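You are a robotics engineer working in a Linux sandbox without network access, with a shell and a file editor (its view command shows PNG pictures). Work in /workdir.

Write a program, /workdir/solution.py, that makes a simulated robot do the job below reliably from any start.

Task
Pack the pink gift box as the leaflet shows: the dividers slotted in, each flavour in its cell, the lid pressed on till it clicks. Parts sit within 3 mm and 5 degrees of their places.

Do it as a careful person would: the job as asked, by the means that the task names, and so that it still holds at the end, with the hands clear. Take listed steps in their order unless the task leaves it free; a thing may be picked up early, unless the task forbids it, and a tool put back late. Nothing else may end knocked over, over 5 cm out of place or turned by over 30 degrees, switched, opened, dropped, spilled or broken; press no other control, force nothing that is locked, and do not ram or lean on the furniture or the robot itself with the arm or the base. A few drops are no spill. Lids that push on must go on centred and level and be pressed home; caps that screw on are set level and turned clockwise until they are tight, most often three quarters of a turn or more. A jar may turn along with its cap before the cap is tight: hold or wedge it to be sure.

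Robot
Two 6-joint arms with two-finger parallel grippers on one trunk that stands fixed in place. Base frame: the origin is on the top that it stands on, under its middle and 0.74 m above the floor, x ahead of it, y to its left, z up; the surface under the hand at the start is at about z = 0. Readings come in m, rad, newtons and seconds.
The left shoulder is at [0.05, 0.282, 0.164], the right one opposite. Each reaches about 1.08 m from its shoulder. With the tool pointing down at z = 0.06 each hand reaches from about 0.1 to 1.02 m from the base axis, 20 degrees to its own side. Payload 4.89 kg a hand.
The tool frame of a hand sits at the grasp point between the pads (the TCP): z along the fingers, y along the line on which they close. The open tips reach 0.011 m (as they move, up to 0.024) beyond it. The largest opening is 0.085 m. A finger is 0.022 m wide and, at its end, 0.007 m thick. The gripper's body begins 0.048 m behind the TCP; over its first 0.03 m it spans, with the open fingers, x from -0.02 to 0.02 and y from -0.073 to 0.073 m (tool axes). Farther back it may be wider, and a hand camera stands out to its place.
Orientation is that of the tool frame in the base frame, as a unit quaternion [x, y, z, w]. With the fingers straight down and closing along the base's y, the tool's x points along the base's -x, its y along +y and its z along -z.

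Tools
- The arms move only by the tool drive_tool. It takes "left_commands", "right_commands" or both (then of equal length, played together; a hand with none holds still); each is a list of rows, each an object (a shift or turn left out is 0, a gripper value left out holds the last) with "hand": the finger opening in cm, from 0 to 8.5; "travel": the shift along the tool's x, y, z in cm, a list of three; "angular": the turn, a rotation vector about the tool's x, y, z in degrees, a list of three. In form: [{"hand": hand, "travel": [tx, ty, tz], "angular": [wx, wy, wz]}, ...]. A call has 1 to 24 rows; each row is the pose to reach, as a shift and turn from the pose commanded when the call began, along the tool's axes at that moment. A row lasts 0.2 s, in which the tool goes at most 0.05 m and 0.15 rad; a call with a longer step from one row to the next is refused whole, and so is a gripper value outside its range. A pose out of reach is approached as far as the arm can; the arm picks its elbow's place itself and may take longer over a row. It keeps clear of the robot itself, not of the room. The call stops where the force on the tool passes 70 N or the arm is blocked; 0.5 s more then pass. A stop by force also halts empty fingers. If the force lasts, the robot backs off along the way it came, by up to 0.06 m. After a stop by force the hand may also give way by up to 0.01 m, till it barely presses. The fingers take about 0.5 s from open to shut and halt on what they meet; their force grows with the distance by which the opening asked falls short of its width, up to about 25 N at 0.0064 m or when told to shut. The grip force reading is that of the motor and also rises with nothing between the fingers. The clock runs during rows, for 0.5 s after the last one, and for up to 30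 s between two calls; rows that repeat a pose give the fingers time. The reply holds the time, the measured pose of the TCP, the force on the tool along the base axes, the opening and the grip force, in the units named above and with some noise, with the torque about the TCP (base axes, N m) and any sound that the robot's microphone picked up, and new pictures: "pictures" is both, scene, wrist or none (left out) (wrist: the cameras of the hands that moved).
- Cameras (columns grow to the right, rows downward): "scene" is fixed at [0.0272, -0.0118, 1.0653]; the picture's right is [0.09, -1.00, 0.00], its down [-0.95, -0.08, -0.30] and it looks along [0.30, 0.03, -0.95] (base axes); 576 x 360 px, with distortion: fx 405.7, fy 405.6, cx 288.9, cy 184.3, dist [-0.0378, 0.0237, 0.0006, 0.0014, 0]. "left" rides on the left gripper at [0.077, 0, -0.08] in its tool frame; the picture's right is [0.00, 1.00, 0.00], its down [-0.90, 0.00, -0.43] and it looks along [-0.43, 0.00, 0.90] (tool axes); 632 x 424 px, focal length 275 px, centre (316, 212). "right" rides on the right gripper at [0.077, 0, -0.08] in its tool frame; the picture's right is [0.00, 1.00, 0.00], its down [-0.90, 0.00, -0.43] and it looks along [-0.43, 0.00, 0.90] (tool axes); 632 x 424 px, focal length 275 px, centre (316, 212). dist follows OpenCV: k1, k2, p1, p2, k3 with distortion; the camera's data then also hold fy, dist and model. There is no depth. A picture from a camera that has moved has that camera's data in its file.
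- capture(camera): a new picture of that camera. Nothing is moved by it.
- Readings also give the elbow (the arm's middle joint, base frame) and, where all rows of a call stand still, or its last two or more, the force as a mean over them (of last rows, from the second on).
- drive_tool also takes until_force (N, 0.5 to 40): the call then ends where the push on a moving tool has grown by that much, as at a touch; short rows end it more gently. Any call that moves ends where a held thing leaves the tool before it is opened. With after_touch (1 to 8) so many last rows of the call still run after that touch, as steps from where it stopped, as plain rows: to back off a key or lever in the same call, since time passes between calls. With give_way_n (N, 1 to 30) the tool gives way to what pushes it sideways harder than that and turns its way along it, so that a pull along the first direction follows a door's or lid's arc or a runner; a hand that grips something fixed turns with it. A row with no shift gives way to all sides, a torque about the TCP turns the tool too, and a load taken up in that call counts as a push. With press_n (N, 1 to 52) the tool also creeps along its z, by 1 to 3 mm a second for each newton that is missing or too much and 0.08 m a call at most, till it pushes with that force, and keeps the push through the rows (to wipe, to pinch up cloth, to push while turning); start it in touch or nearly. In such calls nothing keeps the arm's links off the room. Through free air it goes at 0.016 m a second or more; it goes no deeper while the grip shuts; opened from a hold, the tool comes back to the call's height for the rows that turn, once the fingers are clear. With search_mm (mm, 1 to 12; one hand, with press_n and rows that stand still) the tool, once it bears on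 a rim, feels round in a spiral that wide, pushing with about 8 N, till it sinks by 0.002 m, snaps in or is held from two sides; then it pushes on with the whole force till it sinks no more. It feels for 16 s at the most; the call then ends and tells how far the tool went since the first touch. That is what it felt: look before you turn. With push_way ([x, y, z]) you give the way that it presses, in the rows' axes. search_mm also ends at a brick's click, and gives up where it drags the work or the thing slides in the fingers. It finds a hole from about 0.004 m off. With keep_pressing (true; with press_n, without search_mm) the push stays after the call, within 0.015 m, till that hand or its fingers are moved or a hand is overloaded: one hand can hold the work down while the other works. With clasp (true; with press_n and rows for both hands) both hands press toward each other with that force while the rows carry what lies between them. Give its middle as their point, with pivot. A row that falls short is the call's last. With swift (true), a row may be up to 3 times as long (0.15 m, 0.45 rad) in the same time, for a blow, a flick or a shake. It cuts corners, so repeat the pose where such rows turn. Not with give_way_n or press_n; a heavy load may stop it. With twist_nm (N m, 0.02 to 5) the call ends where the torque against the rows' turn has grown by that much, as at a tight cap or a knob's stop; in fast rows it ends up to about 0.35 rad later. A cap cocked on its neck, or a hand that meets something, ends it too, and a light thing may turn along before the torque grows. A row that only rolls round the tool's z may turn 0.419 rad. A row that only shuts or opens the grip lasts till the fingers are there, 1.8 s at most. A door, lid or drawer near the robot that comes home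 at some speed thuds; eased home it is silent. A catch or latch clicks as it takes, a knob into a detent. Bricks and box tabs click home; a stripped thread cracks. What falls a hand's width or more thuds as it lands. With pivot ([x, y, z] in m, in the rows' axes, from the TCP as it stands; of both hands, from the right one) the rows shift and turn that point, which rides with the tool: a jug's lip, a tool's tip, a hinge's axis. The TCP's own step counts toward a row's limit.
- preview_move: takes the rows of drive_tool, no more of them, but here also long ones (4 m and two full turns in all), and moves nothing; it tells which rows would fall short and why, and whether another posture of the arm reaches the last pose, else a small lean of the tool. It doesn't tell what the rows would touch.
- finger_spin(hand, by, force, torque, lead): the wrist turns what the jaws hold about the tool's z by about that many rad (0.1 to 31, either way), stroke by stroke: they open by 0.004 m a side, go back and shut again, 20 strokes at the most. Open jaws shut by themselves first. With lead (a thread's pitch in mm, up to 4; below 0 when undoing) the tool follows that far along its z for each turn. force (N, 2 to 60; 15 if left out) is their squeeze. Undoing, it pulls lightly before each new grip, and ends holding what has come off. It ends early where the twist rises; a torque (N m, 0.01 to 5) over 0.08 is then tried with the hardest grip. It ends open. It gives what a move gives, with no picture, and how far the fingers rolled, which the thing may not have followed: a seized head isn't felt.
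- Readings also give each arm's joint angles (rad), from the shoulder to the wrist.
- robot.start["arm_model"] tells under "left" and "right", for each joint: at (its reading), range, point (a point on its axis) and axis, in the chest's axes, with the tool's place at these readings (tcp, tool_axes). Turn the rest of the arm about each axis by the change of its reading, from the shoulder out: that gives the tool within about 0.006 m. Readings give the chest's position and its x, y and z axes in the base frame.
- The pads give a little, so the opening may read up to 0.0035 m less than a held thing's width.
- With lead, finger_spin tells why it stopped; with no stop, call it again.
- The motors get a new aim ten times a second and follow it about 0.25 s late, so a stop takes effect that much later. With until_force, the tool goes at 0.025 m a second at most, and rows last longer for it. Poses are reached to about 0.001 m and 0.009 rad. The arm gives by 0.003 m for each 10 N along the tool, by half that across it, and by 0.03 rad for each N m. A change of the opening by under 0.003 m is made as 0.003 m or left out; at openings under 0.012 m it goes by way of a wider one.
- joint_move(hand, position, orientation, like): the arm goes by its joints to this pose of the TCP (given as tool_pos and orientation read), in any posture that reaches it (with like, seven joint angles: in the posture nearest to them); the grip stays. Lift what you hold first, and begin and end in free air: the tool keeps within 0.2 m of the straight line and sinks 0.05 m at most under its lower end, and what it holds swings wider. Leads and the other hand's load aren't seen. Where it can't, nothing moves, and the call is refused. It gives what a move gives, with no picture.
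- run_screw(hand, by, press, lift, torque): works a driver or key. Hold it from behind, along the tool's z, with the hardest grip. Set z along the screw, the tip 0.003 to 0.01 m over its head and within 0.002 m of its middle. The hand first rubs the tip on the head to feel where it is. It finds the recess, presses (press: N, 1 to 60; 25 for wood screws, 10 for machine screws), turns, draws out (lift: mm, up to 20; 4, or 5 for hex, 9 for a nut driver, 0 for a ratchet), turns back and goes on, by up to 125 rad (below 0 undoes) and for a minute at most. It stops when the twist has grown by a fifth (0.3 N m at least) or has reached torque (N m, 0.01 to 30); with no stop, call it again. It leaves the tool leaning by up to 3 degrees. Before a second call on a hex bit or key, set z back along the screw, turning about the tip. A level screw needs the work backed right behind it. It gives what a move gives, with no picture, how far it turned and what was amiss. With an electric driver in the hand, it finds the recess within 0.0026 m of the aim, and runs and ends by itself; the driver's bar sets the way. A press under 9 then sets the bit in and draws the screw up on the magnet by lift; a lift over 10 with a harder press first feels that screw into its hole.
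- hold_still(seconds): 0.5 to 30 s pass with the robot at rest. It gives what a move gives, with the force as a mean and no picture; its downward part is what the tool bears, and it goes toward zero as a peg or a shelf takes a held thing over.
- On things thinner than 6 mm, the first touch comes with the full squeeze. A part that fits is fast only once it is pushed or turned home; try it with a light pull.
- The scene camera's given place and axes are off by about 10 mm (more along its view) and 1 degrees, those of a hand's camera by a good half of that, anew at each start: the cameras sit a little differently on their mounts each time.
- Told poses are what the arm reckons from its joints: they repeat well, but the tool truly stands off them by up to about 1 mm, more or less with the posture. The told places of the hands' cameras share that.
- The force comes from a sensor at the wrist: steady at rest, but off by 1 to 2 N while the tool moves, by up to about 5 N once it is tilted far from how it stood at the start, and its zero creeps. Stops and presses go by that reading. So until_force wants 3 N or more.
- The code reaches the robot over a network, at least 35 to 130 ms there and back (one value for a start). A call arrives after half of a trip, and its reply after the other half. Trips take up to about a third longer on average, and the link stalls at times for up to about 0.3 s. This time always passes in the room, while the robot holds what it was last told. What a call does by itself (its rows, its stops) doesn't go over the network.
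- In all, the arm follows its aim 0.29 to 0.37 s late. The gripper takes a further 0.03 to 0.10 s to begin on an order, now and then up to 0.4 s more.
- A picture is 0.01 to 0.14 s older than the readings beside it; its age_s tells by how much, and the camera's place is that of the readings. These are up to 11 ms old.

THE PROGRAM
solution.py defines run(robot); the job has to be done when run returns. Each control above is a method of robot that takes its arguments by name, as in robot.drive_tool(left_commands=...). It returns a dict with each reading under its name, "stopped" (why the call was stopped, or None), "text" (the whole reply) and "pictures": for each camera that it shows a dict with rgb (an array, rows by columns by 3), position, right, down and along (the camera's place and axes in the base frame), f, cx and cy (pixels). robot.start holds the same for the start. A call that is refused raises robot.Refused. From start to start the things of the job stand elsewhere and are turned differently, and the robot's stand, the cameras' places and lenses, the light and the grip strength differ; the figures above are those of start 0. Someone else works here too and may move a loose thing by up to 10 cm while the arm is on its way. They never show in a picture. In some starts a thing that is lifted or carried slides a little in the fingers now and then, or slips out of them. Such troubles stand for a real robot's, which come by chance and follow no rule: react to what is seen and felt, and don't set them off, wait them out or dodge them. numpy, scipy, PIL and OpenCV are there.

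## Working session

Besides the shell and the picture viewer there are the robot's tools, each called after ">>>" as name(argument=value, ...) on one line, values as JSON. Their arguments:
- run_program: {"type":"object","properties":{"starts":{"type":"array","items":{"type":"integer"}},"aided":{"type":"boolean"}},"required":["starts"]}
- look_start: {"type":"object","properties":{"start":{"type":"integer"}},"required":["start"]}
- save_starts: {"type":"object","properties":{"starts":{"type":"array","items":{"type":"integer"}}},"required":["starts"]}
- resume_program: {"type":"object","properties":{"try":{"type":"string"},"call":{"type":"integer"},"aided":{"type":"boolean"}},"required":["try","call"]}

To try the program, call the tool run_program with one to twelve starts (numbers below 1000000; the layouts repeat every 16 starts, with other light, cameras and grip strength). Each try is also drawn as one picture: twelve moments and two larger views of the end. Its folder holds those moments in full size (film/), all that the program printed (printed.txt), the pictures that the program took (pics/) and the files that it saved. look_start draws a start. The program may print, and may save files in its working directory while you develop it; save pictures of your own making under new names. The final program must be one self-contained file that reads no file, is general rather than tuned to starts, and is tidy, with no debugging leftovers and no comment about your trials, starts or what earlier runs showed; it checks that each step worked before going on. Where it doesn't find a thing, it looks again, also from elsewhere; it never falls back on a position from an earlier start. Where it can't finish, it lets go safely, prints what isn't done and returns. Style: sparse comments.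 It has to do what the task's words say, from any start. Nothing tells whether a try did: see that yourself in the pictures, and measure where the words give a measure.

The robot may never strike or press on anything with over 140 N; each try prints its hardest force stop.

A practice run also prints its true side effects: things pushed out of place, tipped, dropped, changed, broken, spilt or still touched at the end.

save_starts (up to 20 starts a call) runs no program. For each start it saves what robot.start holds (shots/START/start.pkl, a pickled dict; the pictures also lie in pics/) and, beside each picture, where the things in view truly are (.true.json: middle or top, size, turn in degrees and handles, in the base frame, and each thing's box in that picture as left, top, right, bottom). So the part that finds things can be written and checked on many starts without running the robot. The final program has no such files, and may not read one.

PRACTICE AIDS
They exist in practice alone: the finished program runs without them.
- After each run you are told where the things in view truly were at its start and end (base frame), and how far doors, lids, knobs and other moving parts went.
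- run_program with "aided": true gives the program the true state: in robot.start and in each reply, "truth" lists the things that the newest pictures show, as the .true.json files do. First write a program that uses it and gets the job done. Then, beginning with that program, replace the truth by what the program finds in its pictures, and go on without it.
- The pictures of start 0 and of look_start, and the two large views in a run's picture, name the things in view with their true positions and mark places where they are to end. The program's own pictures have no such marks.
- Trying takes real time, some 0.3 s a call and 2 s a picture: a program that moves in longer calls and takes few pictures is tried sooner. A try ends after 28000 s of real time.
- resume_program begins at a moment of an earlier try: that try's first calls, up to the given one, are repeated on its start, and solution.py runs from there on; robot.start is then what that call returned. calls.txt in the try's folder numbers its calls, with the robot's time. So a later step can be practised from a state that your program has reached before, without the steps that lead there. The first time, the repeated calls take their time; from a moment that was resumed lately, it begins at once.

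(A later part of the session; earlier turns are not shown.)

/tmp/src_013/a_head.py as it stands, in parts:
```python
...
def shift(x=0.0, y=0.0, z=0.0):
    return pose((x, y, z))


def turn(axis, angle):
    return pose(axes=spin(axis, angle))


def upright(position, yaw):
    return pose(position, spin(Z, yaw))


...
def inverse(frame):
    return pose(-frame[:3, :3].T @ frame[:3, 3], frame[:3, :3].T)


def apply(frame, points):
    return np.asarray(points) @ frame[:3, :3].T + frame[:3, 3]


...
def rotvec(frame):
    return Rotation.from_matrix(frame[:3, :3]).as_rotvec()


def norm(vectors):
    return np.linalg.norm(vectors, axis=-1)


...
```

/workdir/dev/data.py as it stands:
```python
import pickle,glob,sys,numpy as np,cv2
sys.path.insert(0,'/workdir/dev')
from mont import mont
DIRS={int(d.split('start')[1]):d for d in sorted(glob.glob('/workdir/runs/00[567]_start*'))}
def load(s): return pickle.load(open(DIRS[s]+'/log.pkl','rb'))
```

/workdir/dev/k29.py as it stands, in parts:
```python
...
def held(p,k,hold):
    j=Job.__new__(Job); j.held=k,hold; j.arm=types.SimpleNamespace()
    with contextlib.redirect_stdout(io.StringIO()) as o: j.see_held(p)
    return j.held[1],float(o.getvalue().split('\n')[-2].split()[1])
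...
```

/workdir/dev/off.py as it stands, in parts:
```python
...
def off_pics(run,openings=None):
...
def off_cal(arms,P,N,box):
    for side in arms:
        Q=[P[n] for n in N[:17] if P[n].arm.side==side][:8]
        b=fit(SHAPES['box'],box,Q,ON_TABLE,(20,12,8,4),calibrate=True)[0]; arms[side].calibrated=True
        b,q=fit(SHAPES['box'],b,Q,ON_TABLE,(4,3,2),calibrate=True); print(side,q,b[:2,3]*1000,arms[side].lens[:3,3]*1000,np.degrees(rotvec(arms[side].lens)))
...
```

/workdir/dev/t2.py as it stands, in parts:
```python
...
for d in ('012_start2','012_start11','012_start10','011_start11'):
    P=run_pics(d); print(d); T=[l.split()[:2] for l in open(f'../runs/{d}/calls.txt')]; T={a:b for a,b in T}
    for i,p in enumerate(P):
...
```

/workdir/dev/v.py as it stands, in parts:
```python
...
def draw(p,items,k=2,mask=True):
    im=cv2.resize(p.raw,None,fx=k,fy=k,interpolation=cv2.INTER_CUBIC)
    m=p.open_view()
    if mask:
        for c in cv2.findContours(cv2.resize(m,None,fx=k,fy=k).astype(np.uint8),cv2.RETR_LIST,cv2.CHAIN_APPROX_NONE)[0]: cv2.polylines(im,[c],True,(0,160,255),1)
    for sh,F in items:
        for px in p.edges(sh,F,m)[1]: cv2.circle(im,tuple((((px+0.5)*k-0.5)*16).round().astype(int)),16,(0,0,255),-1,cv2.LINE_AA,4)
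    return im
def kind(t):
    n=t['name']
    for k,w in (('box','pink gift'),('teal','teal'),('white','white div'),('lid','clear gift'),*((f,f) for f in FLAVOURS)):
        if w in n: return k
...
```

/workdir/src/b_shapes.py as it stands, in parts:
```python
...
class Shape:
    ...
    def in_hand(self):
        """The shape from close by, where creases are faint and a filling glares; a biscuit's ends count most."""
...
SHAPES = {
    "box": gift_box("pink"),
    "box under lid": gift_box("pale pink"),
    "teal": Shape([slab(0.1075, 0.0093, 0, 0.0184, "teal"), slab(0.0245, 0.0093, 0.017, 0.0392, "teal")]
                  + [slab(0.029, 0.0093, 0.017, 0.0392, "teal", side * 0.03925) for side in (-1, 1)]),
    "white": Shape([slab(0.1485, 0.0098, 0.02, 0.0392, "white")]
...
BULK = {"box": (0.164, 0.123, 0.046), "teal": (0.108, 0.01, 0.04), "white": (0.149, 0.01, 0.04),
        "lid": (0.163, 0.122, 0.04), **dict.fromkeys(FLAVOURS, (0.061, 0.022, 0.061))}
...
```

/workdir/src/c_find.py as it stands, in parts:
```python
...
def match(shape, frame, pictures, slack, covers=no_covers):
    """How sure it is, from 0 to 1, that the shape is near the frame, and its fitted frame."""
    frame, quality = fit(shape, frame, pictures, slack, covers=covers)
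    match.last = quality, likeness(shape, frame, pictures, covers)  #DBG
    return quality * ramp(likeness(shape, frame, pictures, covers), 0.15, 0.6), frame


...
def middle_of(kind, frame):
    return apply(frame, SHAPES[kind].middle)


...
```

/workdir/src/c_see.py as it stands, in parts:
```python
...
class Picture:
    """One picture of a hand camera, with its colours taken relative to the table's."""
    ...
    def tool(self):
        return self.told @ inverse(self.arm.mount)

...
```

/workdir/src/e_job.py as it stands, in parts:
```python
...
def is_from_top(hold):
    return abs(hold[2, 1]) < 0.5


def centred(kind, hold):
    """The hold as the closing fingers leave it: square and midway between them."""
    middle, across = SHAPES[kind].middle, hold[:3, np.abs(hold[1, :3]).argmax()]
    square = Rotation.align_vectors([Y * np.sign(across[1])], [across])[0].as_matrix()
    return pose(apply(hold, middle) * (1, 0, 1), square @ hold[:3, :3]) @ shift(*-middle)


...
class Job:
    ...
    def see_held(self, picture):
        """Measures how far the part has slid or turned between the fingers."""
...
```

```bash
cd /workdir && cat src/c_find.py; cat dev/v.py; cat dev/wrap.py
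```

```text
# ---------------------------------------------------------------- finding

CELL = 0.002


def plan_view(pictures, evidence, height, middle, radius):
    """The pictures' mean evidence on a level square; rows run along y and columns along x."""
    steps = np.arange(-round(radius / CELL), round(radius / CELL) + 1) * CELL
    points = np.stack(np.broadcast_arrays(middle[0] + steps, middle[1] + steps[:, None], height), -1)
    total, count = np.zeros((2, len(steps), len(steps)), np.float32)
    for picture in pictures:
        pixels = picture.project(points)
        seen = sample(picture.open_view(), pixels) > 0.99
        total += seen * sample(evidence(picture), pixels)
        count += seen
    return np.where(count > 0, total / np.maximum(count, 1), np.nan)


def evidence_for(stuff):
    return Picture.brightness if stuff == "white" else lambda picture: picture.colour(stuff)


def bar_score(view, length, width):
    """How well a solid bar along the columns stands out at each cell; the view holds evidence and where it is known."""
    third, across = round(length / 3 / CELL), round((width / 2 + 0.005) / CELL)
    core, strip = (cv2.blur(view, (third | 1, rows | 1)) for rows in (round(0.7 * width / CELL), 3))
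    known = (core[..., 1] > 0.5) & (strip[..., 1] > 0.5)
    core, strip = (mean[..., 0] / np.maximum(mean[..., 1], 0.01) for mean in (core, strip))
    ridge = known * (core - np.maximum(np.roll(strip, across, 0), np.roll(strip, -across, 0)))
    parts = np.array([np.roll(ridge, third * k, 1) for k in range(-2, 3)])
    return (parts[1:4].min(0) + parts[1:4].mean(0) - np.maximum(parts[::4].max(0), 0)) / 2


def rim_score(view, length, width):
    steps = np.abs(np.arange(-50, 51) * CELL)
    beyond = np.maximum(steps - length / 2, steps[:, None] - width / 2)
    rim, around = np.abs(beyond + 0.007) < 0.004, np.abs(beyond - 0.011) < 0.004
    return cv2.filter2D(view[..., 0], -1, (rim / rim.sum() - around / around.sum()).astype(np.float32))


def bars(plan, middle, length, width, most, scoring=bar_score):
    """The places (x, y, yaw) where the plan view best shows an oblong of this size."""
    view, centre = np.dstack([np.nan_to_num(plan), np.isfinite(plan)]).astype(np.float32), (len(plan) - 1) / 2
    peaks = []
    for yaw in np.linspace(0, np.pi, 36, endpoint=False):
        warp = cv2.getRotationMatrix2D((centre, centre), np.degrees(yaw), 1)
        score = scoring(cv2.warpAffine(view, warp, plan.shape), length, width)
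        for row, column in np.argwhere((score > 0.05) & (score == cv2.dilate(score, np.ones((9, 15))))):
            place = middle[:2] + spin(Z, yaw)[:2, :2] @ [column - centre, row - centre] * CELL
            peaks.append((score[row, column], *place, yaw))
    best = []
    for peak in sorted(peaks, reverse=True):
        if len(best) < most and all(np.hypot(peak[1] - other[1], peak[2] - other[2]) > max(0.025, length / 4) for other in best):
            best.append(peak)
    bars.last = best  #DBG
    return [peak[1:] for peak in best]


def is_lying(frame):
    return bool(abs(frame[2, 1]) > 0.6)


def likeness(shape, frame, pictures, covers=no_covers):
    """How well the colours inside the shape's outline agree with it; a lying cracker hides its filling."""
    shares = {}
    for picture in pictures:
        pixels, stuff = picture.faces(shape, frame, picture.open_view(covers(picture)))
        for name in set(stuff) - set(FLAVOURS if is_lying(frame) else shape.unchecked):
            shares.setdefault(name, []).extend(sample(picture.colour(name), pixels[stuff == name]).ravel())
    return min((np.mean(values) for values in shares.values()), default=0.0)


def match(shape, frame, pictures, slack, covers=no_covers):
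    """How sure it is, from 0 to 1, that the shape is near the frame, and its fitted frame."""
    frame, quality = fit(shape, frame, pictures, slack, covers=covers)
    match.last = quality, likeness(shape, frame, pictures, covers)  #DBG
    return quality * ramp(likeness(shape, frame, pictures, covers), 0.15, 0.6), frame


def best_match(shape, starts, pictures, slack, covers=no_covers):
    """The best match from several starts, with a leaning to the first."""
    found = [match(shape, start, pictures, slack, covers) for start in starts]
    return max(found, key=lambda item: item[0] - np.dot(gap(item[1], starts[0]), (6, 0.1)))


def is_askew(frame):
    return np.abs(frame[2, :3]).max() < 0.997 or frame[2, 3] > 0.014


def match_loose(kind, frame, pictures, along=(0,), askew=False):
    """Matches a part that rests somewhere, from starts shifted along it."""
    shape, slack = SHAPES[kind], (0.01, 0.01, 0.004, 0.01, 0.05, 0.1)
    if askew:
        slack = 0.01, 0.01, 0.01, 0.15, 0.15, 0.15
    elif kind == "lid":
        slack = 0.01, 0.01, 0, 0, 0, 0.1
    elif is_lying(frame):
        slack = 0.01, 0.002, 0.01, 0.02, 0.1, 0.02
    elif kind in FLAVOURS:
        shape, slack = shape.above(0.02), (0.01, 0.01, 0.003, 0.01, 0.01, 0.1)
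    sure, frame = best_match(shape, [frame @ shift(step) for step in along], pictures, slack)
    return sure, resting(shape, frame, 0.0)


def resting(shape, frame, ground):
    """The frame, lifted as far as the shape would reach into the ground."""
    return shift(z=max(0, ground - min(frame[2, 3], *apply(frame, shape.corners)[:, 2]))) @ frame


def match_seated(kind, seat, pictures):
    """Matches a part that was set in: down in its seat, or caught on the way there."""
    shape, hidden = SHAPES[kind], 0.047 if kind in FLAVOURS else 0.036
    sure, frame = match(shape.above(hidden), seat, pictures, (0.003, 0.003, 0.0005, 0.01, 0.005, 0.05))
    found, centre = [(sure + 0.06, frame)], shift(*shape.middle)
    for high, pitch in itertools.product((0.004, 0.008, 0.016, 0.028, 0.04), (0, 0.25, -0.25, 0.5, -0.5) if kind in FLAVOURS else (0,)):
        start = seat @ shift(z=high) @ centre @ turn(Y, pitch) @ inverse(centre)
        sure, frame = match(shape.above(hidden - high), start, pictures, (0.003, 0.003, 0.004, 0.02, 0.1, 0.05))
        heights = apply(inverse(seat) @ frame, shape.corners)[:, 2]
        if heights.mean() - shape.middle[2] > 0.0035 and heights.min() > shape.corners[:, 2].min() - 0.002:
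            found.append((sure, frame))
    match_seated.last = found  #DBG
    return ranked(found)[0]


def match_face(frame, pictures):
    """Matches a lying cracker, in the plane where the mottling of its upper face agrees between two pictures."""
    side, steps = np.sign(frame[2, 1]), np.linspace(-0.018, 0.018, 24)
    shape = Shape([biscuit(side)])
    face = shift(*shape.middle + side * shape.size[1] / 2 * Y)
    grid = np.stack(np.broadcast_arrays(steps, 0.0, steps[:, None]), -1)
    mottling = [picture.rgb[..., 1] - cv2.GaussianBlur(picture.rgb[..., 1], (0, 0), 6) for picture in pictures]

    def plane(change):
        return frame @ face @ nudge(np.array([0, change[0], 0, change[1], 0, change[2]]))

    def agreement(change):
        first, second = (sample(image, picture.project(apply(plane(change), grid))).ravel()
                         for image, picture in zip(mottling, pictures))
        return unit(first - first.mean()) @ unit(second - second.mean())

    best = max(itertools.product(np.linspace(-0.02, 0.02, 17), *[np.linspace(-0.4, 0.4, 5)] * 2), key=agreement)
    for scale in 0.6 ** np.arange(7):
        best = max(best + scale * np.array(list(itertools.product((0, -1, 1), repeat=3))) * (0.0015, 0.12, 0.12), key=agreement)
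    match_face.last = agreement(best)  #DBG
    starts = [plane(best) @ shift(x, 0, z) @ inverse(face) for x, z in itertools.product((0, -0.008, 0.008), repeat=2)]
    sure, fitted = best_match(shape, starts, pictures, (0.01, 0, 0.01, 0, 0.1, 0))
    colours = [sample(picture.rgb, picture.project(apply(fitted @ face, grid))) for picture in pictures]
    hue = np.median(cv2.cvtColor(np.vstack(colours), cv2.COLOR_RGB2HSV)[..., 0])
    return min(1, 1.3 * sure) * ramp(agreement(best), 0.4, 0.7) * ramp(hue, RACK_HUE, RACK_HUE + 3), fitted


def sagged(shape, frame, picture):
    """The frame of a held divider, pitched so that the top of its near end lies where the picture shows it."""
    side = np.sign(apply(inverse(frame), picture.camera[:3, 3])[0])
    end = shift(side * shape.size[0] / 2)
    frames = [frame @ end @ turn(Y, -side * pitch) @ inverse(end) for pitch in np.arange(-0.1, 0.18, 0.004)]
    crease = apply(end, np.linspace((0, -0.002, shape.top), (0, 0.002, shape.top), 9))
    shade = np.log(0.02 + sample(picture.rgb[..., 2], picture.project(np.array([apply(each, crease) for each in frames]))).mean(1))
    steps = shade[6:] - shade[:-6]
    best = frames[3 + steps.argmax()]
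    sagged.last = steps.max(), -0.1 + 0.004 * (3 + steps.argmax())  #DBG
    return best if steps.max() > 0.04 and gap(frame, best)[1] > 0.026 else frame


def middle_of(kind, frame):
    return apply(frame, SHAPES[kind].middle)


def overlap(kind, a, b):
    """Whether two frames would put parts of this kind into each other."""
    spine = apply(inverse(a) @ b, np.linspace(-0.5, 0.5, 9)[:, None] * X * BULK[kind] + SHAPES[kind].middle)
    return (np.abs(spine - SHAPES[kind].middle) < np.add(BULK[kind], 0.016) / 2).all(1).any()


def find(kind, pictures, middle, radius, lying=False):
    """The likeliest frames of parts of this kind, as (sureness, frame), the best first."""
    shape = SHAPES[kind]
    length, thick = shape.size[:2]
    if lying:
        stuff, width, height = shape.stuff[0], shape.top, thick
        rests = [turn(Z, flip) @ shift(0, width / 2, thick / 2) @ turn(X, np.pi / 2) for flip in (0, np.pi)]
    else:
        foot = 0.008 if kind in FLAVOURS else 0
        stuff, width, height = shape.stuff[-2], 0.012 if foot else thick, shape.top + foot
        rests = [shift(z=foot)]
    places = bars(plan_view(pictures, evidence_for(stuff), height, middle, radius), middle, length, width, 8)
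    found = [match_loose(kind, upright((x, y, 0), yaw) @ rest, pictures) for x, y, yaw in places for rest in rests]
    return distinct(kind, found)


def find_tumbled(kind, pictures, middle, radius):
    """Like find, for a part that may have come to rest aslant or on top of something."""
    shape, found = SHAPES[kind], []
    length, thick, tall = shape.size
    for roll, lift in itertools.product(np.linspace(0, np.pi / 2, 1 if kind == "lid" else 5), (0.004, 0.022, 0.042)):
        width, height = np.abs(spin(X, roll)[1:, 1:]) @ (thick, tall)
        level = lift + shape.top - tall + height / 2
        if roll:
            evidence, seen_at = Picture.baked if kind in FLAVOURS else evidence_for(kind), level + thick / 2
        else:
            evidence, seen_at, width = evidence_for(shape.stuff[-2]), level + tall / 2, min(thick, 0.012)
        rolls = {roll, -roll} | ({np.pi - roll, roll - np.pi} if roll > 1 and kind not in FLAVOURS else set())
        pitches = (0, 0.03 / length, -0.03 / length) if roll in (0, np.pi / 2) else (0,)
        for x, y, yaw in bars(plan_view(pictures, evidence, seen_at, middle, radius), middle, length, width, 3):
            for pitch, rolled in itertools.product(pitches, rolls):
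                start = upright((x, y, level), yaw) @ turn(Y, pitch) @ turn(X, rolled) @ shift(*-shape.middle)
                found.append(match_loose(kind, start, pictures, askew=True))
    found = [match_loose(kind, frame, pictures, askew=True) for _, frame in ranked(found)[:30]]
    return distinct(kind, [(0.92 * sure, frame) for sure, frame in found])


def ranked(found):
    return sorted(found, key=lambda item: -item[0])


def distinct(kind, found):
    best = []
    for sure, frame in ranked(found):
        if not any(overlap(kind, frame, other) for _, other in best):
            best.append((sure, frame))
    return best


def find_leaflet(pictures):
    """The frame of the leaflet's foot (x along it, z up its face) and its width, from its print seen twice."""
    finder, marks = cv2.SIFT_create(1200), []
    for picture in pictures:
        grey = np.clip(picture.rgb.mean(2) * 190, 0, 255).astype(np.uint8)
        spots, traits = finder.detectAndCompute(grey, picture.open_view().astype(np.uint8))
        if len(spots) > 1:
            marks.append((picture.camera[:3, 3], unit(picture.rays(np.array([spot.pt for spot in spots]))), traits))
    points = [np.zeros((0, 3))]
    for (eye_a, rays_a, traits_a), (eye_b, rays_b, traits_b) in itertools.combinations(marks, 2):
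        pairs = np.array([(first.queryIdx, first.trainIdx) for first, second in cv2.BFMatcher().knnMatch(traits_a, traits_b, 2)
                          if first.distance < 0.8 * second.distance], int).reshape(-1, 2)
        a, b = rays_a[pairs[:, 0]], rays_b[pairs[:, 1]]
        across = np.cross(a, b)
        on_a, on_b = (eye + ray * (np.sum(np.cross(eye_b - eye_a, other) * across, 1) / (norm(across) ** 2 + 1e-9))[:, None]
                      for eye, ray, other in ((eye_a, a, b), (eye_b, b, a)))
        points.append(on_a[(norm(on_a - on_b) < 0.003) & (norm(across) > 0.12) & (on_a[:, 2] > 0.02) & (on_a[:, 2] < 0.28)])
    points = np.vstack(points)
    best = np.zeros((0, 3)), None
    for three in points[np.random.default_rng(0).integers(len(points), size=(1500, 3))] if len(points) else ():
        normal = unit(np.cross(three[1] - three[0], three[2] - three[0]))
        on = points[np.abs((points - three[0]) @ normal) < 0.004]
        if 0.2 < abs(normal[2]) < 0.8 and np.sum(on[:, 2] > 0.075) > np.sum(best[0][:, 2] > 0.075):
            best = on, normal * np.sign(normal[2])
    on, normal = best
    find_leaflet.last = len(on), np.sum(on[:, 2] > 0.075), len(points)  #DBG
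    if np.sum(on[:, 2] > 0.075) < 8:
        return None
    along = unit(np.cross(Z, normal))
    up = np.cross(normal, along)
    ends = np.percentile(on[on[:, 2] > 0.075] @ along, [1, 99])
    foot = on.mean(0) - up * on[:, 2].mean() / up[2] + along * (ends.mean() - on.mean(0) @ along)
    return pose(foot, np.c_[along, -normal, up]), ends[1] - ends[0]


import sys,types,time; sys.path.insert(0,'/workdir/dev')
from data import *
import os
for f in ['a_head','b_shapes','c_see','c_find','d_arm','e_job']:
    if os.path.exists(f'/workdir/src/{f}.py'): exec(compile(open(f'/workdir/src/{f}.py').read(),f,'exec'))
np.set_printoptions(precision=2,suppress=True,linewidth=160)
def tframe(t): return upright([*t['centre'][:2],t['foot_top_z'][0]],np.radians(t['yaw']))
def pics(s,cal=None,log=None):
    L,T=log or load(s); arms={}
    for k in('left','right'):
        Ms=[inverse(l['tool'])@told_camera(l['pic']) for l in L if l['side']==k]
        M=pose(np.mean([m[:3,3] for m in Ms],0),Rotation.from_matrix([m[:3,:3] for m in Ms]).mean().as_matrix())
        arms[k]=types.SimpleNamespace(mount=M,lens=np.eye(4),calibrated=False,side=k)
    if cal:
        for k in arms: arms[k].lens=cal[s,k][0]; arms[k].calibrated=True
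    P=[]
    for l in L:
        p=Picture(arms[l['side']],l['pic'],l['opening']); p.name=l['name']; p.raw=l['pic']['rgb']; P.append(p)
    return arms,P,T
def draw(p,items,k=2,mask=True):
    im=cv2.resize(p.raw,None,fx=k,fy=k,interpolation=cv2.INTER_CUBIC)
    m=p.open_view()
    if mask:
        for c in cv2.findContours(cv2.resize(m,None,fx=k,fy=k).astype(np.uint8),cv2.RETR_LIST,cv2.CHAIN_APPROX_NONE)[0]: cv2.polylines(im,[c],True,(0,160,255),1)
    for sh,F in items:
        for px in p.edges(sh,F,m)[1]: cv2.circle(im,tuple((((px+0.5)*k-0.5)*16).round().astype(int)),16,(0,0,255),-1,cv2.LINE_AA,4)
    return im
def kind(t):
    n=t['name']
    for k,w in (('box','pink gift'),('teal','teal'),('white','white div'),('lid','clear gift'),*((f,f) for f in FLAVOURS)):
        if w in n: return k
def run_pics(d):
    L=pickle.load(open(f'/workdir/runs/{d}/log.pkl','rb')); P=[]
    for l in L:
        a=types.SimpleNamespace(mount=l['mount'],lens=l['final'][l['side']],calibrated=True,side=l['side'])
        p=Picture(a,l['pic'],l['opening']); p.raw=l['pic']['rgb']; p.log=l; p.name=l['name']; P.append(p)
    return P
def show_fit(p,k=3,crop=None):
    """draws the last fit's found edge points for a one-picture fit"""
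    im=cv2.resize(p.raw,None,fx=k,fy=k,interpolation=cv2.INTER_CUBIC)
    found,r,clear=fit.last[:3]; pts,px,nm,_=found[0]
    P=lambda q:tuple((((q+0.5)*k-0.5)*16).round().astype(int))
    for q,n,e,c in zip(px,nm,r,clear):
        cv2.circle(im,P(q+e*n),20,(0,0,255),-1,cv2.LINE_AA,4)
        if c>0.15: cv2.circle(im,P(q),16,(0,255,0) if c>0.4 else (255,255,0),-1,cv2.LINE_AA,4)
    return im[crop[2]*k:crop[3]*k,crop[0]*k:crop[1]*k] if crop else im


import pickle, sys, traceback, time
np.set_printoptions(precision=2, suppress=True, linewidth=200, legacy='1.25')
LOG = []
_run = run
class Spy:
    def __init__(s, r): s.r = r; s.start = r.start; s.Refused = r.Refused; s.n = 0
    def __getattr__(s, k):
        f = getattr(s.r, k)
        def g(**kw):
            rep = f(**kw); s.n += 1; s.last = rep
            odd = [(a, b) for a, b in rep.items() if not a.startswith(('left', 'right', 'chest', 'pictures', 'truth', 'text', 'stopped', 'taken', 'head')) and a != 't']
            if odd and k != 'preview_move': print('  ODD', s.n, k, str(odd)[:400])
            return rep
        return g
_look = Arm.look
def look(self):
    p = _look(self); rep = self.robot.last; j = JOB[0]
    LOG.append(dict(side=self.side, pic=rep['pictures'][self.side], opening=self.opening, truth=rep.get('truth'), lens=self.lens.copy(), mount=self.mount.copy(),
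                    box=j.box, held=j.held, packed=dict(j.packed), loose={k: list(v) for k, v in j.loose.items()}, leaflet=j.behind, aims=[a.aim for a in j.arms], call=self.robot.n, name=sys._getframe(1).f_code.co_name))
    print('[%d/%d]' % (len(LOG) - 1, self.robot.n), end=' ')
    return p
Arm.look = look
JOB = []
_init = Job.__init__
def init(self, robot): JOB.append(self); _init(self, robot)
Job.__init__ = init
def run(robot):
    out = sys.stdout; sys.stdout = open('out.txt', 'w', buffering=1); t0 = time.time()
    try: _run(Spy(robot))
    except BaseException: traceback.print_exc(file=sys.stdout)
    print('END cpu %.0f real %.0f' % (time.process_time(), time.time() - t0))
    for l in LOG: l['final'] = {a.side: a.lens for a in JOB[0].arms}
    pickle.dump(LOG, open('log.pkl', 'wb'))
    sys.stdout = out
    print(''.join(open('out.txt').readlines()[-3:])[-400:])
```

```bash
cd /workdir/dev && cat > k40.py <<'E'
import sys; sys.path.insert(0,'/workdir/dev')
from off import *
run='026_start69'
arms,P,N=off_pics(run)
box=upright((0.41,0.016,0),np.radians(117))
off_cal(arms,P,N,box)
p=P[171]; p.opening=0.0099
p=Picture(p.arm,dict(json.load(open(glob.glob(f'/workdir/runs/{run}/pics/171_*t.json')[0])),rgb=p.raw),0.0099); p.raw=P[171].raw
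pickle.dump(({k:(a.mount,a.lens) for k,a in arms.items()}),open('/tmp/cal69.pkl','wb'))
print(p.tool)
for side in (-1,1):
  for fl in (0,np.pi):
    f=box@shift(0,side*0.0185,0.095)@turn(Z,fl)
    print(side,fl,(inverse(p.tool)@f)[:3,3]*1000)
hold=inverse(p.tool)@box@shift(0,-0.0185,0.095)
hold=centred('white',hold)
class A: pass
j=Job.__new__(Job); j.arm=A(); j.held=('white',hold)
j.see_held(p)
f=p.tool@j.held[1]
print(middle_of('white',f),np.degrees(np.arcsin(f[2,0])),apply(f,SHAPES['white'].corners)[:,2].min())
true=upright((0.429,0.021,0.086),np.radians(117))@turn(Y,np.radians(24))@shift(*-SHAPES['white'].middle)
true2=upright((0.429,0.021,0.086),np.radians(117))@turn(Y,np.radians(-24))@shift(*-SHAPES['white'].middle)
ims=[draw(p,[(SHAPES['white'].in_hand(),F)],3)[200:1100,700:1200] for F in (f,true,true2)]
for F in (true,true2): print(match(SHAPES['white'].in_hand(),F,[p],(0.001, 0.001, 0.004, 0, 0.006, 0.01))[0],match.last,(inverse(p.tool@hold)@F)[:3,3]*1000)
cv2.imwrite('/tmp/a.png',np.hstack(ims)[...,::-1])
E
python3 k40.py
```

```text
left 0.9893483970945558 [409.77  17.38] [ -3.08  -8.93 -10.88] [0.08 0.26 0.39]
right 0.9886230768110159 [410.68  16.36] [2.46 1.25 1.89] [ 0.69 -0.26  0.65]
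[[ 0.45 -0.89 -0.    0.44]
 [-0.89 -0.45 -0.    0.01]
 [ 0.    0.   -1.    0.13]
 [ 0.    0.    0.    1.  ]]
-1 0 [-20.57   0.46  39.93]
-1 3.141592653589793 [-20.57   0.46  39.93]
1 0 [-20.32  37.46  39.98]
1 3.141592653589793 [-20.32  37.46  39.98]
held 0.66 [-5.38 -0.58  4.64] [ 0.01 -5.05  0.21]
[0.43 0.02 0.12] 5.049960440507063 0.0930998286445567
0.99825996 (0.9982599521063731, np.float32(0.9474602)) [-12.14  -0.36 -26.9 ]
0.48574588 (0.48574586262858543, np.float32(0.93899035)) [  3.81  -0.26 -26.9 ]
```

View /tmp/a.png

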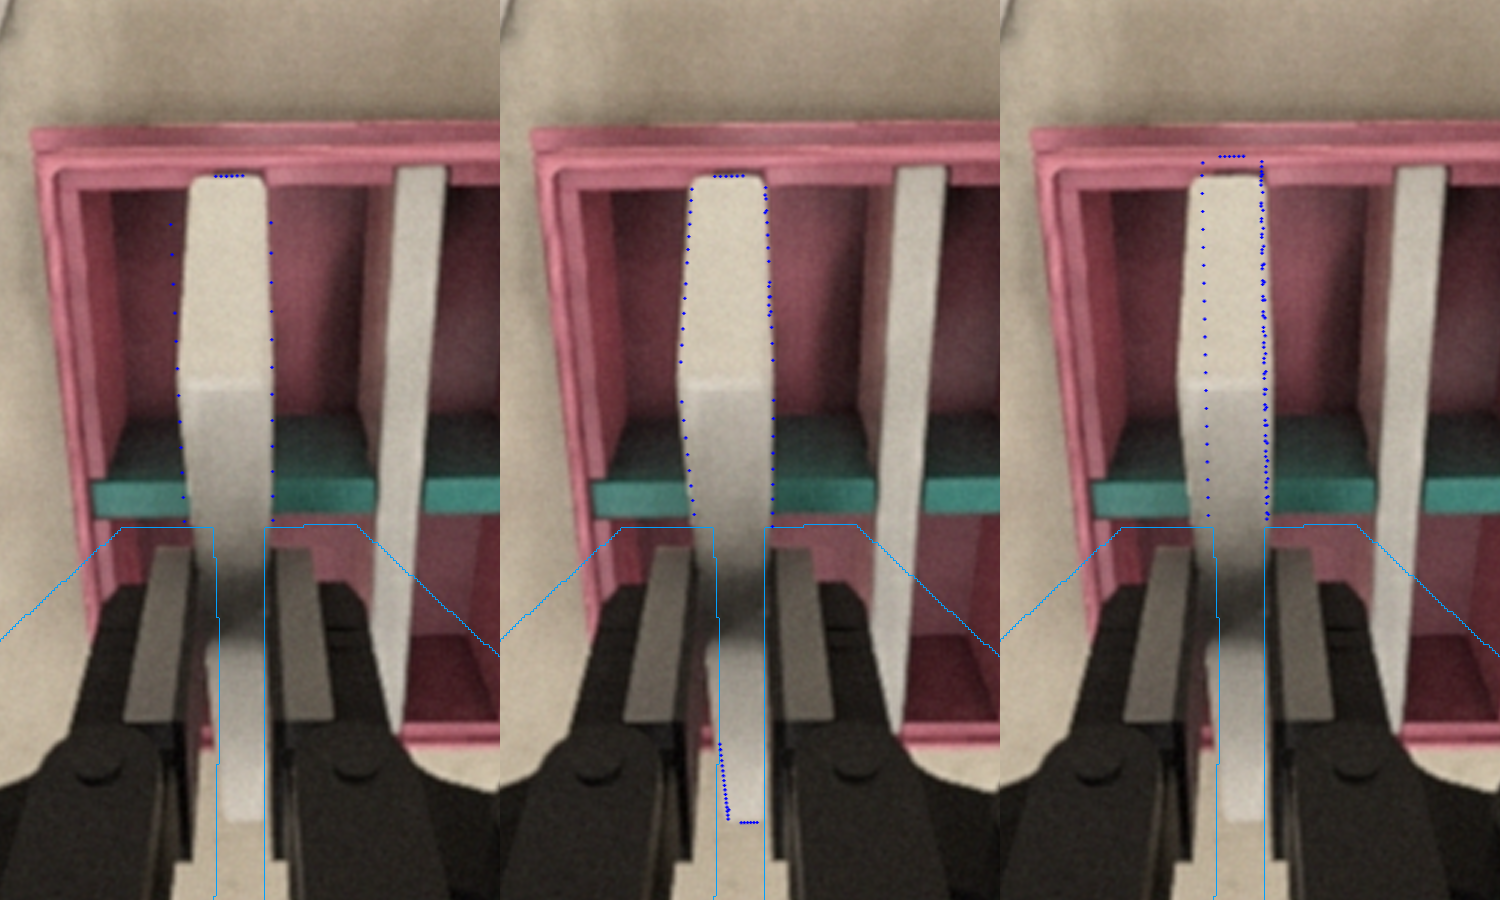

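```bash
cd /workdir/dev && ls ../runs/*/log.pkl | wc -l && ls ../runs/*/log.pkl | sed 's#../runs/##; s#_.*##' | sort | uniq -c | tr '\n' ' ' && cat > k41.py <<'E'
# collects in-hand pictures with truth into one light pickle per run
import sys; sys.path.insert(0,'/workdir/dev')
from v import *
os.makedirs('/tmp/held',exist_ok=True)
n=0
for f in sorted(glob.glob('/workdir/runs/0[12]*/log.pkl')):
    run=f.split('/')[-2]
    if int(run[:3])<16: continue
    L=pickle.load(open(f,'rb')); out=[]
    for i,l in enumerate(L):
        if l['name'] in('bring','hand_over') and l['held'] is not None and l['truth']:
            out.append(dict(i=i,side=l['side'],pic=l['pic'],opening=l['opening'],truth=l['truth'],lens=l['lens'],mount=l['mount'],held=l['held'],name=l['name']))
    pickle.dump(out,open(f'/tmp/held/{run}.pkl','wb')); n+=len(out)
print(n)
E
python3 k41.py; du -sh /tmp/held; df -h /tmp | tail -1
```

```text
83
      1 003       1 004       2 005      12 006       4 007       1 009       2 010       1 011       3 012       4 013       4 014       4 015       8 016       4 018       4 019       4 020       4 021       4 023      12 024       4 025 769
592M	/tmp/held
/dev/vda        252G   11G   71G  14% /
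```

```bash
cd /workdir/dev && cat > k42.py <<'E'
# see_held against the truth
import sys,io,contextlib; sys.path.insert(0,'/workdir/dev')
from v import *
part,parts=int(sys.argv[1]),int(sys.argv[2]); tag=sys.argv[3]
class A: pass
R=[]
for f in sorted(glob.glob('/tmp/held/*.pkl'))[part::parts]:
    for l in pickle.load(open(f,'rb')):
        a=types.SimpleNamespace(mount=l['mount'],lens=l['lens'],calibrated=True,side=l['side'])
        p=Picture(a,l['pic'],l['opening']); k,h=l['held']
        j=Job.__new__(Job); j.arm=A(); j.held=(k,h); s=io.StringIO(); t0=time.time()
        with contextlib.redirect_stdout(s):
            try: j.see_held(p); ok=True
            except Trouble: ok=False
        sure=[float(x.split()[1]) for x in s.getvalue().splitlines()]
        fr=p.tool@j.held[1]; m=apply(fr,[0,0,BULK[k][2]/2]) if k!='lid' else apply(fr,[0,0,0.032])
        T=[t for t in l['truth'] if kind(t)==k]
        t=min(T,key=lambda t:norm(np.array(t['centre'])-m)) if T else None
        ch=inverse(h)@j.held[1]
        R.append(dict(run=f[10:-4],i=l['i'],kind=k,name=l['name'],ok=ok,sure=sure,err=(m-t['centre'])*1000 if t else None,tilt=t and t['tilt'],
                      mytilt=np.degrees(np.arccos(min(1,abs(fr[2,2])))),change=(ch[:3,3]*1000,np.degrees(rotvec(ch))),dt=time.time()-t0,top=is_from_top(h)))
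pickle.dump(R,open(f'/tmp/held_{tag}_{part}.pkl','wb'))
E
cat > k43.py <<'E'
import sys,pickle,glob,numpy as np
np.set_printoptions(precision=1,suppress=True,linewidth=160)
R=sum((pickle.load(open(f,'rb')) for f in glob.glob(f'/tmp/held_{sys.argv[1]}_*.pkl')),[])
for k in('teal','white','pandan','vanilla','chocolate','lid'):
    Q=[r for r in R if r['kind']==k]; s=np.array([r['sure'][0] for r in Q]); e=np.array([np.linalg.norm(r['err']) for r in Q if r['err'] is not None])
    print(k,len(Q),'sure pct',np.percentile(s,[0,2,5,10,25,50]).round(2).tolist(),'err pct',np.percentile(e,[50,90,98,100]),'dt %.2f'%np.mean([r['dt'] for r in Q]))
for r in sorted(R,key=lambda r:(r['kind'],r['run'],r['i'])):
    if r['err'] is not None and (np.linalg.norm(r['err'])>4 or r['sure'][0]<float(sys.argv[2]) or not r['ok'] or np.linalg.norm(r['change'][0])>6):
        print(r['run'],r['i'],r['kind'],r['name'],r['ok'],r['sure'],'err',r['err'],'tilt',r['tilt'],round(r['mytilt']),'chg',*r['change'])
E
export OMP_NUM_THREADS=1 OPENBLAS_NUM_THREADS=1; (python3 k42.py 0 2 old & python3 k42.py 1 2 old; wait); python3 k43.py old 0.7
```

```text
teal 84 sure pct [0.0, 0.0, 0.14, 0.74, 0.87, 0.93] err pct [ 1.3  3.9 83.1 88.4] dt 0.12
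white 164 sure pct [0.21, 0.31, 0.77, 0.83, 0.92, 0.96] err pct [  1.3   3.5  85.3 116. ] dt 0.10
pandan 179 sure pct [0.0, 0.0, 0.0, 0.39, 0.77, 0.87] err pct [  1.2   8.4 103.2 107.4] dt 0.09
vanilla 142 sure pct [0.0, 0.0, 0.02, 0.69, 0.74, 0.8] err pct [  1.2   2.3 107.2 111.8] dt 0.06
chocolate 138 sure pct [0.0, 0.0, 0.59, 0.66, 0.75, 0.83] err pct [  1.2   2.3 105.6 228.7] dt 0.05
lid 62 sure pct [0.88, 0.91, 0.93, 0.95, 0.97, 0.99] err pct [1.1 2.  2.3 2.8] dt 0.05
016_start0 69 chocolate bring True [0.62] err [ 0.6  1.4 -1.6] tilt 90 0 chg [-0.3 -0.1  1.1] [-0. -0.  0.]
016_start2 69 chocolate bring True [0.69] err [-0.3 -0.6 -0.2] tilt 90 0 chg [-0.1 -0.4 -0.1] [ 0. -0.  0.]
016_start2 70 chocolate bring True [0.65] err [-0.2  0.  -1.1] tilt 90 0 chg [-0.1 -0.   0.2] [ 0. -0.  0.]
016_start2 78 chocolate bring True [0.66] err [-0.  -0.6 -1. ] tilt 90 0 chg [-0.2 -0.3 -0.9] [ 0. -0.  0.]
016_start2 86 chocolate bring True [0.66] err [-0.3 -0.7  0. ] tilt 90 0 chg [-0.1 -0.5 -0. ] [-0.  0.  0.]
016_start2 89 chocolate bring True [0.66] err [-0.9 -0.9 -0.7] tilt 90 0 chg [-0.1 -0.4 -0.2] [-0. -0.  0.]
016_start4 74 chocolate bring True [0.53, 0.7] err [ 3.4 -1.2 -2.3] tilt 90 9 chg [-3.2 -0.1  1. ] [0.  9.2 0.1]
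016_start4 80 chocolate bring True [0.68] err [ 2.6 -1.  -3. ] tilt 90 0 chg [-0.2 -0.   1. ] [-0.  -0.   0.1]
016_start7 61 chocolate bring True [0.59] err [ 1.4  0.5 -1.8] tilt 90 0 chg [-0.1  0.1  0.5] [ 0. -0. -0.]
016_start7 62 chocolate bring True [0.59] err [  0.8   1.8 -10.4] tilt 90 0 chg [-1.5 -0.  -8.5] [-0.  0.  0.]
016_start7 63 chocolate bring True [0.57] err [  0.9   2.1 -12.3] tilt 91 0 chg [-1.5 -0.2 -8.4] [ 0.  -0.   0.1]
021_start12 117 chocolate hand_over False [0.0, 0.0] err [-74.5 -92.1 195.7] tilt 90 46 chg [0. 0. 0.] [0. 0. 0.]
021_start2 112 chocolate hand_over False [0.0, 0.0] err [-48.1 -71.   61.2] tilt 36 35 chg [0. 0. 0.] [0. 0. 0.]
021_start2 156 chocolate hand_over False [0.0, 0.0] err [39.7 63.1 74. ] tilt 46 46 chg [0. 0. 0.] [0. 0. 0.]
021_start6 126 chocolate hand_over False [0.0, 0.0] err [41.  63.3 75. ] tilt 133 46 chg [0. 0. 0.] [0. 0. 0.]
023_start33 91 chocolate bring True [0.69] err [-1.5 -0.9 -0.3] tilt 90 0 chg [-0.1  0.3 -5. ] [-0.   0.   0.1]
023_start33 92 chocolate bring True [0.68] err [-2.4  1.4 -4.3] tilt 90 0 chg [ 1.1 -0.4 -4.3] [0.  0.  0.1]
023_start38 61 chocolate bring True [0.75] err [ 0.3  0.7 -4.1] tilt 90 0 chg [ 1.2 -0.1 -3.6] [0. 0. 0.]
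023_start39 61 chocolate bring True [0.66] err [-0.3  1.4  0.8] tilt 90 0 chg [-0.7  0.1 -4.6] [ 0. -0.  0.]
024_start51 68 chocolate bring True [0.86] err [ 0.5  0.6 -0.4] tilt 90 0 chg [ 0.1  0.3 -7.3] [ 0.  -0.   0.1]
024_start53 73 chocolate hand_over False [0.0, 0.0] err [-1.9 72.3 78.3] tilt 135 46 chg [0. 0. 0.] [0. 0. 0.]
024_start56 60 chocolate bring True [0.91] err [-0.  -0.5  0.4] tilt 90 0 chg [-0.4 -0.4 -7.5] [0.  0.  0.2]
024_start56 71 chocolate bring True [0.86] err [-0.1 -0.1  0.3] tilt 90 0 chg [ -0.9  -0.5 -11.8] [-0.  -0.   0.2]
025_start63 78 chocolate bring True [0.64] err [-0.1 -0.3  4.1] tilt 90 0 chg [-0.1  0.4  3.8] [-0.   0.  -0.1]
025_start63 83 chocolate bring True [0.65] err [ 0.7 -0.1 -0.3] tilt 90 0 chg [ 0.2  0.  -0.1] [-0.  0.  0.]
016_start9 77 lid bring True [0.98] err [ 0.5 -0.   0.7] tilt 0 0 chg [-0.4  0.3 -7. ] [-0. -0. -0.]
016_start11 42 pandan bring True [0.94] err [ 1.8 -0.4 -0.6] tilt 90 0 chg [ 0.2  0.1 -6. ] [-0. -0. -0.]
016_start4 37 pandan bring True [0.61] err [ 1.5 -1.5 -1.8] tilt 89 0 chg [-0.3 -0.2  1.1] [-0.  -0.  -0.1]
016_start4 48 pandan bring True [0.6] err [ 0.9 -0.8 -1.1] tilt 90 0 chg [-0.6  0.1  1.5] [ 0.  -0.  -0.1]
016_start7 37 pandan bring True [0.66] err [ 2.  -0.3 -2.1] tilt 90 0 chg [-0.2  0.1  0.9] [-0. -0. -0.]
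016_start9 47 pandan bring True [0.89] err [-0.  -0.1 -0.1] tilt 90 0 chg [ 0.2 -0.3 -7. ] [0. 0. 0.]
020_start12 67 pandan hand_over True [0.44, 0.87] err [ 1.7 -0.6 -0.3] tilt 170 90 chg [-1.5  2.3 -0.2] [-0.2 -0.  -7.2]
020_start12 68 pandan hand_over False [0.0, 0.0] err [-6.8 43.2 86.6] tilt 142 71 chg [0. 0. 0.] [0. 0. 0.]
020_start12 76 pandan hand_over False [0.0, 0.0] err [-2.  38.5 84.6] tilt 137 71 chg [0. 0. 0.] [0. 0. 0.]
020_start12 290 pandan hand_over False [0.0, 0.0] err [-0.6 75.2 69.8] tilt 137 45 chg [0. 0. 0.] [0. 0. 0.]
020_start12 292 pandan bring True [0.68] err [ 0.2  0.1 -0. ] tilt 91 0 chg [0.3 0.5 0.9] [ 0. -0. -0.]
020_start12 293 pandan bring True [0.77] err [ 0.8 -4.6 -4. ] tilt 91 0 chg [ 0.  -0.   4.4] [0. 0. 0.]
020_start12 294 pandan bring True [0.6] err [ 1.3 -3.9 -9.5] tilt 91 0 chg [-0.2  0.   1. ] [ 0.  -0.  -0.1]
020_start15 151 pandan hand_over True [0.18, 0.41] err [-2.6 -2.   4.2] tilt 180 81 chg [0.6 0.4 0.2] [ 0.  -0.1 10.1]
020_start15 152 pandan hand_over False [0.0, 0.0] err [-28.4 -30.6  85.6] tilt 143 66 chg [0. 0. 0.] [0. 0. 0.]
020_start15 157 pandan hand_over False [0.0, 0.0] err [-23.3 -37.7  89.2] tilt 135 68 chg [0. 0. 0.] [0. 0. 0.]
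020_start15 189 pandan hand_over True [0.65] err [ 0.6  0.1 -0.2] tilt 180 89 chg [ 0.9 -1.2 -0.7] [-0.1  0.   0.4]
020_start15 190 pandan hand_over False [0.0, 0.0] err [-20.1 -43.7  87.5] tilt 135 65 chg [0. 0. 0.] [0. 0. 0.]
020_start15 243 pandan hand_over False [0.0, 0.0] err [-22.3 -37.3  88.7] tilt 135 68 chg [0. 0. 0.] [0. 0. 0.]
020_start15 284 pandan hand_over False [0.0, 0.0] err [-13.3 -41.7  98.1] tilt 135 73 chg [0. 0. 0.] [0. 0. 0.]
020_start15 286 pandan bring False [0.16, 0.35] err [ 7.5 -3.2  9.1] tilt 110 0 chg [0. 0. 0.] [0. 0. 0.]
020_start15 298 pandan hand_over False [0.0, 0.0] err [-1.3 49.7 79.7] tilt 138 65 chg [0. 0. 0.] [0. 0. 0.]
020_start15 310 pandan hand_over True [0.51, 0.52] err [-1.2 -1.6  5.2] tilt 180 85 chg [ 0.5  1.8 -0.4] [ 0.1 -0.1  9.2]
020_start15 311 pandan hand_over False [0.0, 0.0] err [-5.3 34.2 85.8] tilt 135 73 chg [0. 0. 0.] [0. 0. 0.]
020_start6 93 pandan hand_over True [0.53, 0.8] err [ 7.1  3.4 -0.9] tilt 0 89 chg [ 6.3  0.5 -0.2] [-0.1  0.3 27.4]
020_start6 94 pandan hand_over False [0.0, 0.0] err [-22.3  27.8  91.5] tilt 46 73 chg [0. 0. 0.] [0. 0. 0.]
020_start6 103 pandan hand_over False [0.0, 0.0] err [41.4 62.7 73.7] tilt 43 45 chg [0. 0. 0.] [0. 0. 0.]
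020_start6 105 pandan bring True [0.53, 0.81] err [-4.6  0.7  3. ] tilt 90 9 chg [ 3.8  0.3 -0.7] [-0.  -9.2  0. ]
021_start12 57 pandan hand_over False [0.0, 0.0] err [-5.1 70.9 71.4] tilt 46 46 chg [0. 0. 0.] [0. 0. 0.]
021_start15 62 pandan hand_over False [0.0, 0.0] err [-4.  72.9 70.8] tilt 135 46 chg [0. 0. 0.] [0. 0. 0.]
021_start2 71 pandan hand_over False [0.0, 0.0] err [-38.7 -58.5  76.7] tilt 46 46 chg [0. 0. 0.] [0. 0. 0.]
021_start6 61 pandan hand_over False [0.0, 0.0] err [-42.7 -56.1  78.8] tilt 45 46 chg [0. 0. 0.] [0. 0. 0.]
023_start33 54 pandan bring True [0.69] err [ 0.6 -0.2 -0.2] tilt 90 0 chg [-0.   0.1 -0.3] [-0.   0.   0.1]
024_start48 42 pandan bring True [0.92] err [-1.  -0.3 -0. ] tilt 90 0 chg [-1.   0.7 -7.5] [-0. -0. -0.]
024_start50 42 pandan bring True [0.67] err [-0.4 -0.3 -1.5] tilt 90 0 chg [ 0.5 -0.8 -1.6] [-0.   0.   0.2]
024_start55 36 pandan bring True [0.89] err [-1.2  0.8 -1.1] tilt 90 0 chg [ 0.1  0.2 -7.1] [ 0.   0.  -0.1]
016_start11 18 teal bring True [0.58] err [ 1.6  0.9 -0. ] tilt 0 0 chg [-0.4 -0.1 -0.6] [-0.   0.   0.3]
016_start11 19 teal bring True [0.69] err [ 2.1  0.2 -0.7] tilt 1 2 chg [-0.4 -0.3 -0.6] [-0.   1.6 -0.6]
020_start1 36 teal hand_over False [0.0, 0.0] err [ 40.4 -54.9  45.2] tilt 43 47 chg [0. 0. 0.] [0. 0. 0.]
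020_start12 24 teal bring True [0.84] err [ 2.1 -0.7  4.6] tilt 0 2 chg [-1.4  0.1  1. ] [-0.  -1.6  0.1]
023_start33 34 teal hand_over False [0.0, 0.0] err [ 44.5 -53.3  54.7] tilt 47 46 chg [0. 0. 0.] [0. 0. 0.]
023_start38 19 teal bring True [1.0] err [ 1.1 -0.8  4.3] tilt 0 0 chg [0.3 0.1 1.5] [0. 0. 0.]
024_start49 17 teal hand_over True [0.06, 0.65] err [ 1.3 -1.2  1.4] tilt 94 90 chg [ 11.  -24.7  -0.1] [ 0.   0.  36.8]
024_start49 18 teal hand_over False [0.0, 0.0] err [32.8 -9.  55.7] tilt 48 56 chg [0. 0. 0.] [0. 0. 0.]
024_start51 19 teal bring True [0.91] err [-0.6  0.4  4.2] tilt 1 0 chg [-0.5  0.1  1.8] [ 0.  -0.  -0.1]
024_start54 18 teal bring True [0.89] err [0.3 0.4 4. ] tilt 0 0 chg [-0.3  1.5  3.6] [0.  0.  0.1]
024_start54 19 teal bring True [0.95] err [-0.1 -0.1  4.3] tilt 1 0 chg [0.  0.  0.4] [0.  0.  0.1]
025_start62 32 teal hand_over False [0.0, 0.0] err [61.3 25.4 53.8] tilt 47 46 chg [0. 0. 0.] [0. 0. 0.]
016_start9 60 vanilla bring True [0.63] err [ 0.1  0.8 -1.3] tilt 90 0 chg [-0.6 -0.   0.9] [-0.  -0.   0.1]
020_start1 153 vanilla hand_over False [0.0, 0.0] err [-15.7  15.5  91.9] tilt 47 82 chg [0. 0. 0.] [0. 0. 0.]
020_start1 280 vanilla hand_over False [0.01, 0.01] err [-1.9 37.7 85.9] tilt 44 71 chg [0. 0. 0.] [0. 0. 0.]
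020_start6 128 vanilla hand_over True [0.28, 0.52] err [-2.4 -0.7  2.5] tilt 180 83 chg [-4.7  0.1  0.4] [ 0.  -0.   9.2]
020_start6 129 vanilla hand_over False [0.0, 0.0] err [-25.5 -30.7 104.4] tilt 133 68 chg [0. 0. 0.] [0. 0. 0.]
021_start12 70 vanilla bring True [0.69] err [ 1.1  1.  -0.1] tilt 89 0 chg [0.1 0.8 1.1] [-0. -0. -0.]
021_start12 81 vanilla hand_over False [0.0, 0.0] err [ -2.5 -60.3  87.9] tilt 45 46 chg [0. 0. 0.] [0. 0. 0.]
021_start12 84 vanilla bring True [0.69] err [ 0.5  0.1 -1. ] tilt 89 0 chg [-1.   0.1  1.4] [-0.  -0.   0.1]
021_start2 99 vanilla hand_over False [0.0, 0.0] err [39.  59.8 75.1] tilt 135 46 chg [0. 0. 0.] [0. 0. 0.]
021_start6 76 vanilla hand_over False [0.0, 0.0] err [45.7 61.2 75.3] tilt 134 45 chg [0. 0. 0.] [0. 0. 0.]
021_start6 98 vanilla hand_over False [0.0, 0.0] err [-45.3 -60.   78.7] tilt 135 46 chg [0. 0. 0.] [0. 0. 0.]
023_start33 71 vanilla hand_over False [0.0, 0.0] err [ 3.4 71.4 79.9] tilt 48 45 chg [0. 0. 0.] [0. 0. 0.]
023_start33 73 vanilla bring True [0.71] err [-0.2 -1.2 -4.6] tilt 90 0 chg [ 1.  -0.3 -3.6] [0. 0. 0.]
023_start33 74 vanilla bring True [0.74] err [ 0.4 -2.3 -7.9] tilt 91 0 chg [ 0.9 -0.1 -3.3] [0.  0.  0.1]
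024_start50 48 vanilla bring True [0.67] err [-0.3 -0.9  0.2] tilt 90 0 chg [ 0.2 -0.7 -0.1] [-0.   0.   0.1]
024_start52 49 vanilla bring True [0.69] err [ 0.6 -0.8 -0.3] tilt 90 0 chg [ 0.1 -0.1  0.9] [ 0.   0.  -0.1]
024_start57 61 vanilla bring True [0.68] err [-0.1 -0.6  0.1] tilt 90 0 chg [-0.5 -0.1 -0.3] [ 0. -0.  0.]
025_start61 68 vanilla bring True [0.85] err [ 0.8 -0.7  0.4] tilt 90 0 chg [ 0.2 -0.1 -9.8] [-0. -0.  0.]
025_start63 60 vanilla bring True [0.56] err [-0.1 -0.5 -1.4] tilt 90 0 chg [-0.3  0.5 -0.9] [-0. -0.  0.]
025_start63 61 vanilla bring True [0.64] err [-0.4 -0.2  1.9] tilt 90 0 chg [-0.1  0.   3.3] [-0.   0.   0.1]
016_start7 25 white bring True [0.84] err [ 1.9  0.1 -3.7] tilt 0 0 chg [-0.1  0.1 -0. ] [0.  0.  0.1]
020_start1 86 white bring True [0.6] err [-2.6 -8.1 22.5] tilt 24 5 chg [-0.2  1.3  5.6] [-0.  -5.   0.3]
020_start1 87 white bring True [0.6] err [-7.8 -1.4 14.9] tilt 24 0 chg [ 6.5  0.2 -2.4] [-0.  -0.   0.2]
020_start1 88 white bring True [0.64] err [-7.5 -2.1 14.8] tilt 24 0 chg [-0.3  0.1 -1.1] [-0.  -0.   0.1]
020_start1 103 white hand_over True [0.28, 0.4] err [-24.9 -84.9  59. ] tilt 45 46 chg [-11.9   3.4   0.2] [  0.1  -0.1 -19. ]
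020_start15 35 white hand_over True [0.41, 0.56] err [-20.   63.8  64.5] tilt 44 45 chg [ 4.3  6.3 -0.3] [-0.3  0.  17.9]
020_start6 46 white hand_over True [0.21, 0.35] err [-85.3  -5.6  66.1] tilt 44 46 chg [-5.4  6.1 -0.4] [ -0.1  -0.1 -17.6]
021_start15 36 white hand_over True [0.26, 0.47] err [ -5.6 -42.2  47.5] tilt 44 46 chg [-10.3 -17.2   0.2] [ -0.    0.1 -36.2]
023_start39 30 white bring True [0.94] err [-0.2  1.1  0.5] tilt 0 0 chg [ -0.9   0.5 -17.4] [0.  0.1 0.1]
024_start51 33 white bring True [0.96] err [-0.2  1.   4.1] tilt 1 0 chg [-0.3  0.2  1. ] [0.  0.  0.1]
025_start62 47 white hand_over True [0.22, 0.53] err [-85.  -27.6  73.9] tilt 44 46 chg [ 3.2 20.6 -0.1] [ -0.2  -0.2 -36.2]
025_start62 49 white bring True [0.87] err [-1.8  1.   4.1] tilt 1 2 chg [0.  1.6 2.4] [-0.  -1.7  0.2]
025_start62 53 white bring True [0.82] err [-2.   0.5  3.6] tilt 1 0 chg [ 0.1 -0.1 -0.4] [ 0.  0. -0.]
025_start62 54 white bring True [0.95] err [-1.9  0.9  4.2] tilt 1 0 chg [0.1 0.  0. ] [-0.  0.  0.]
```

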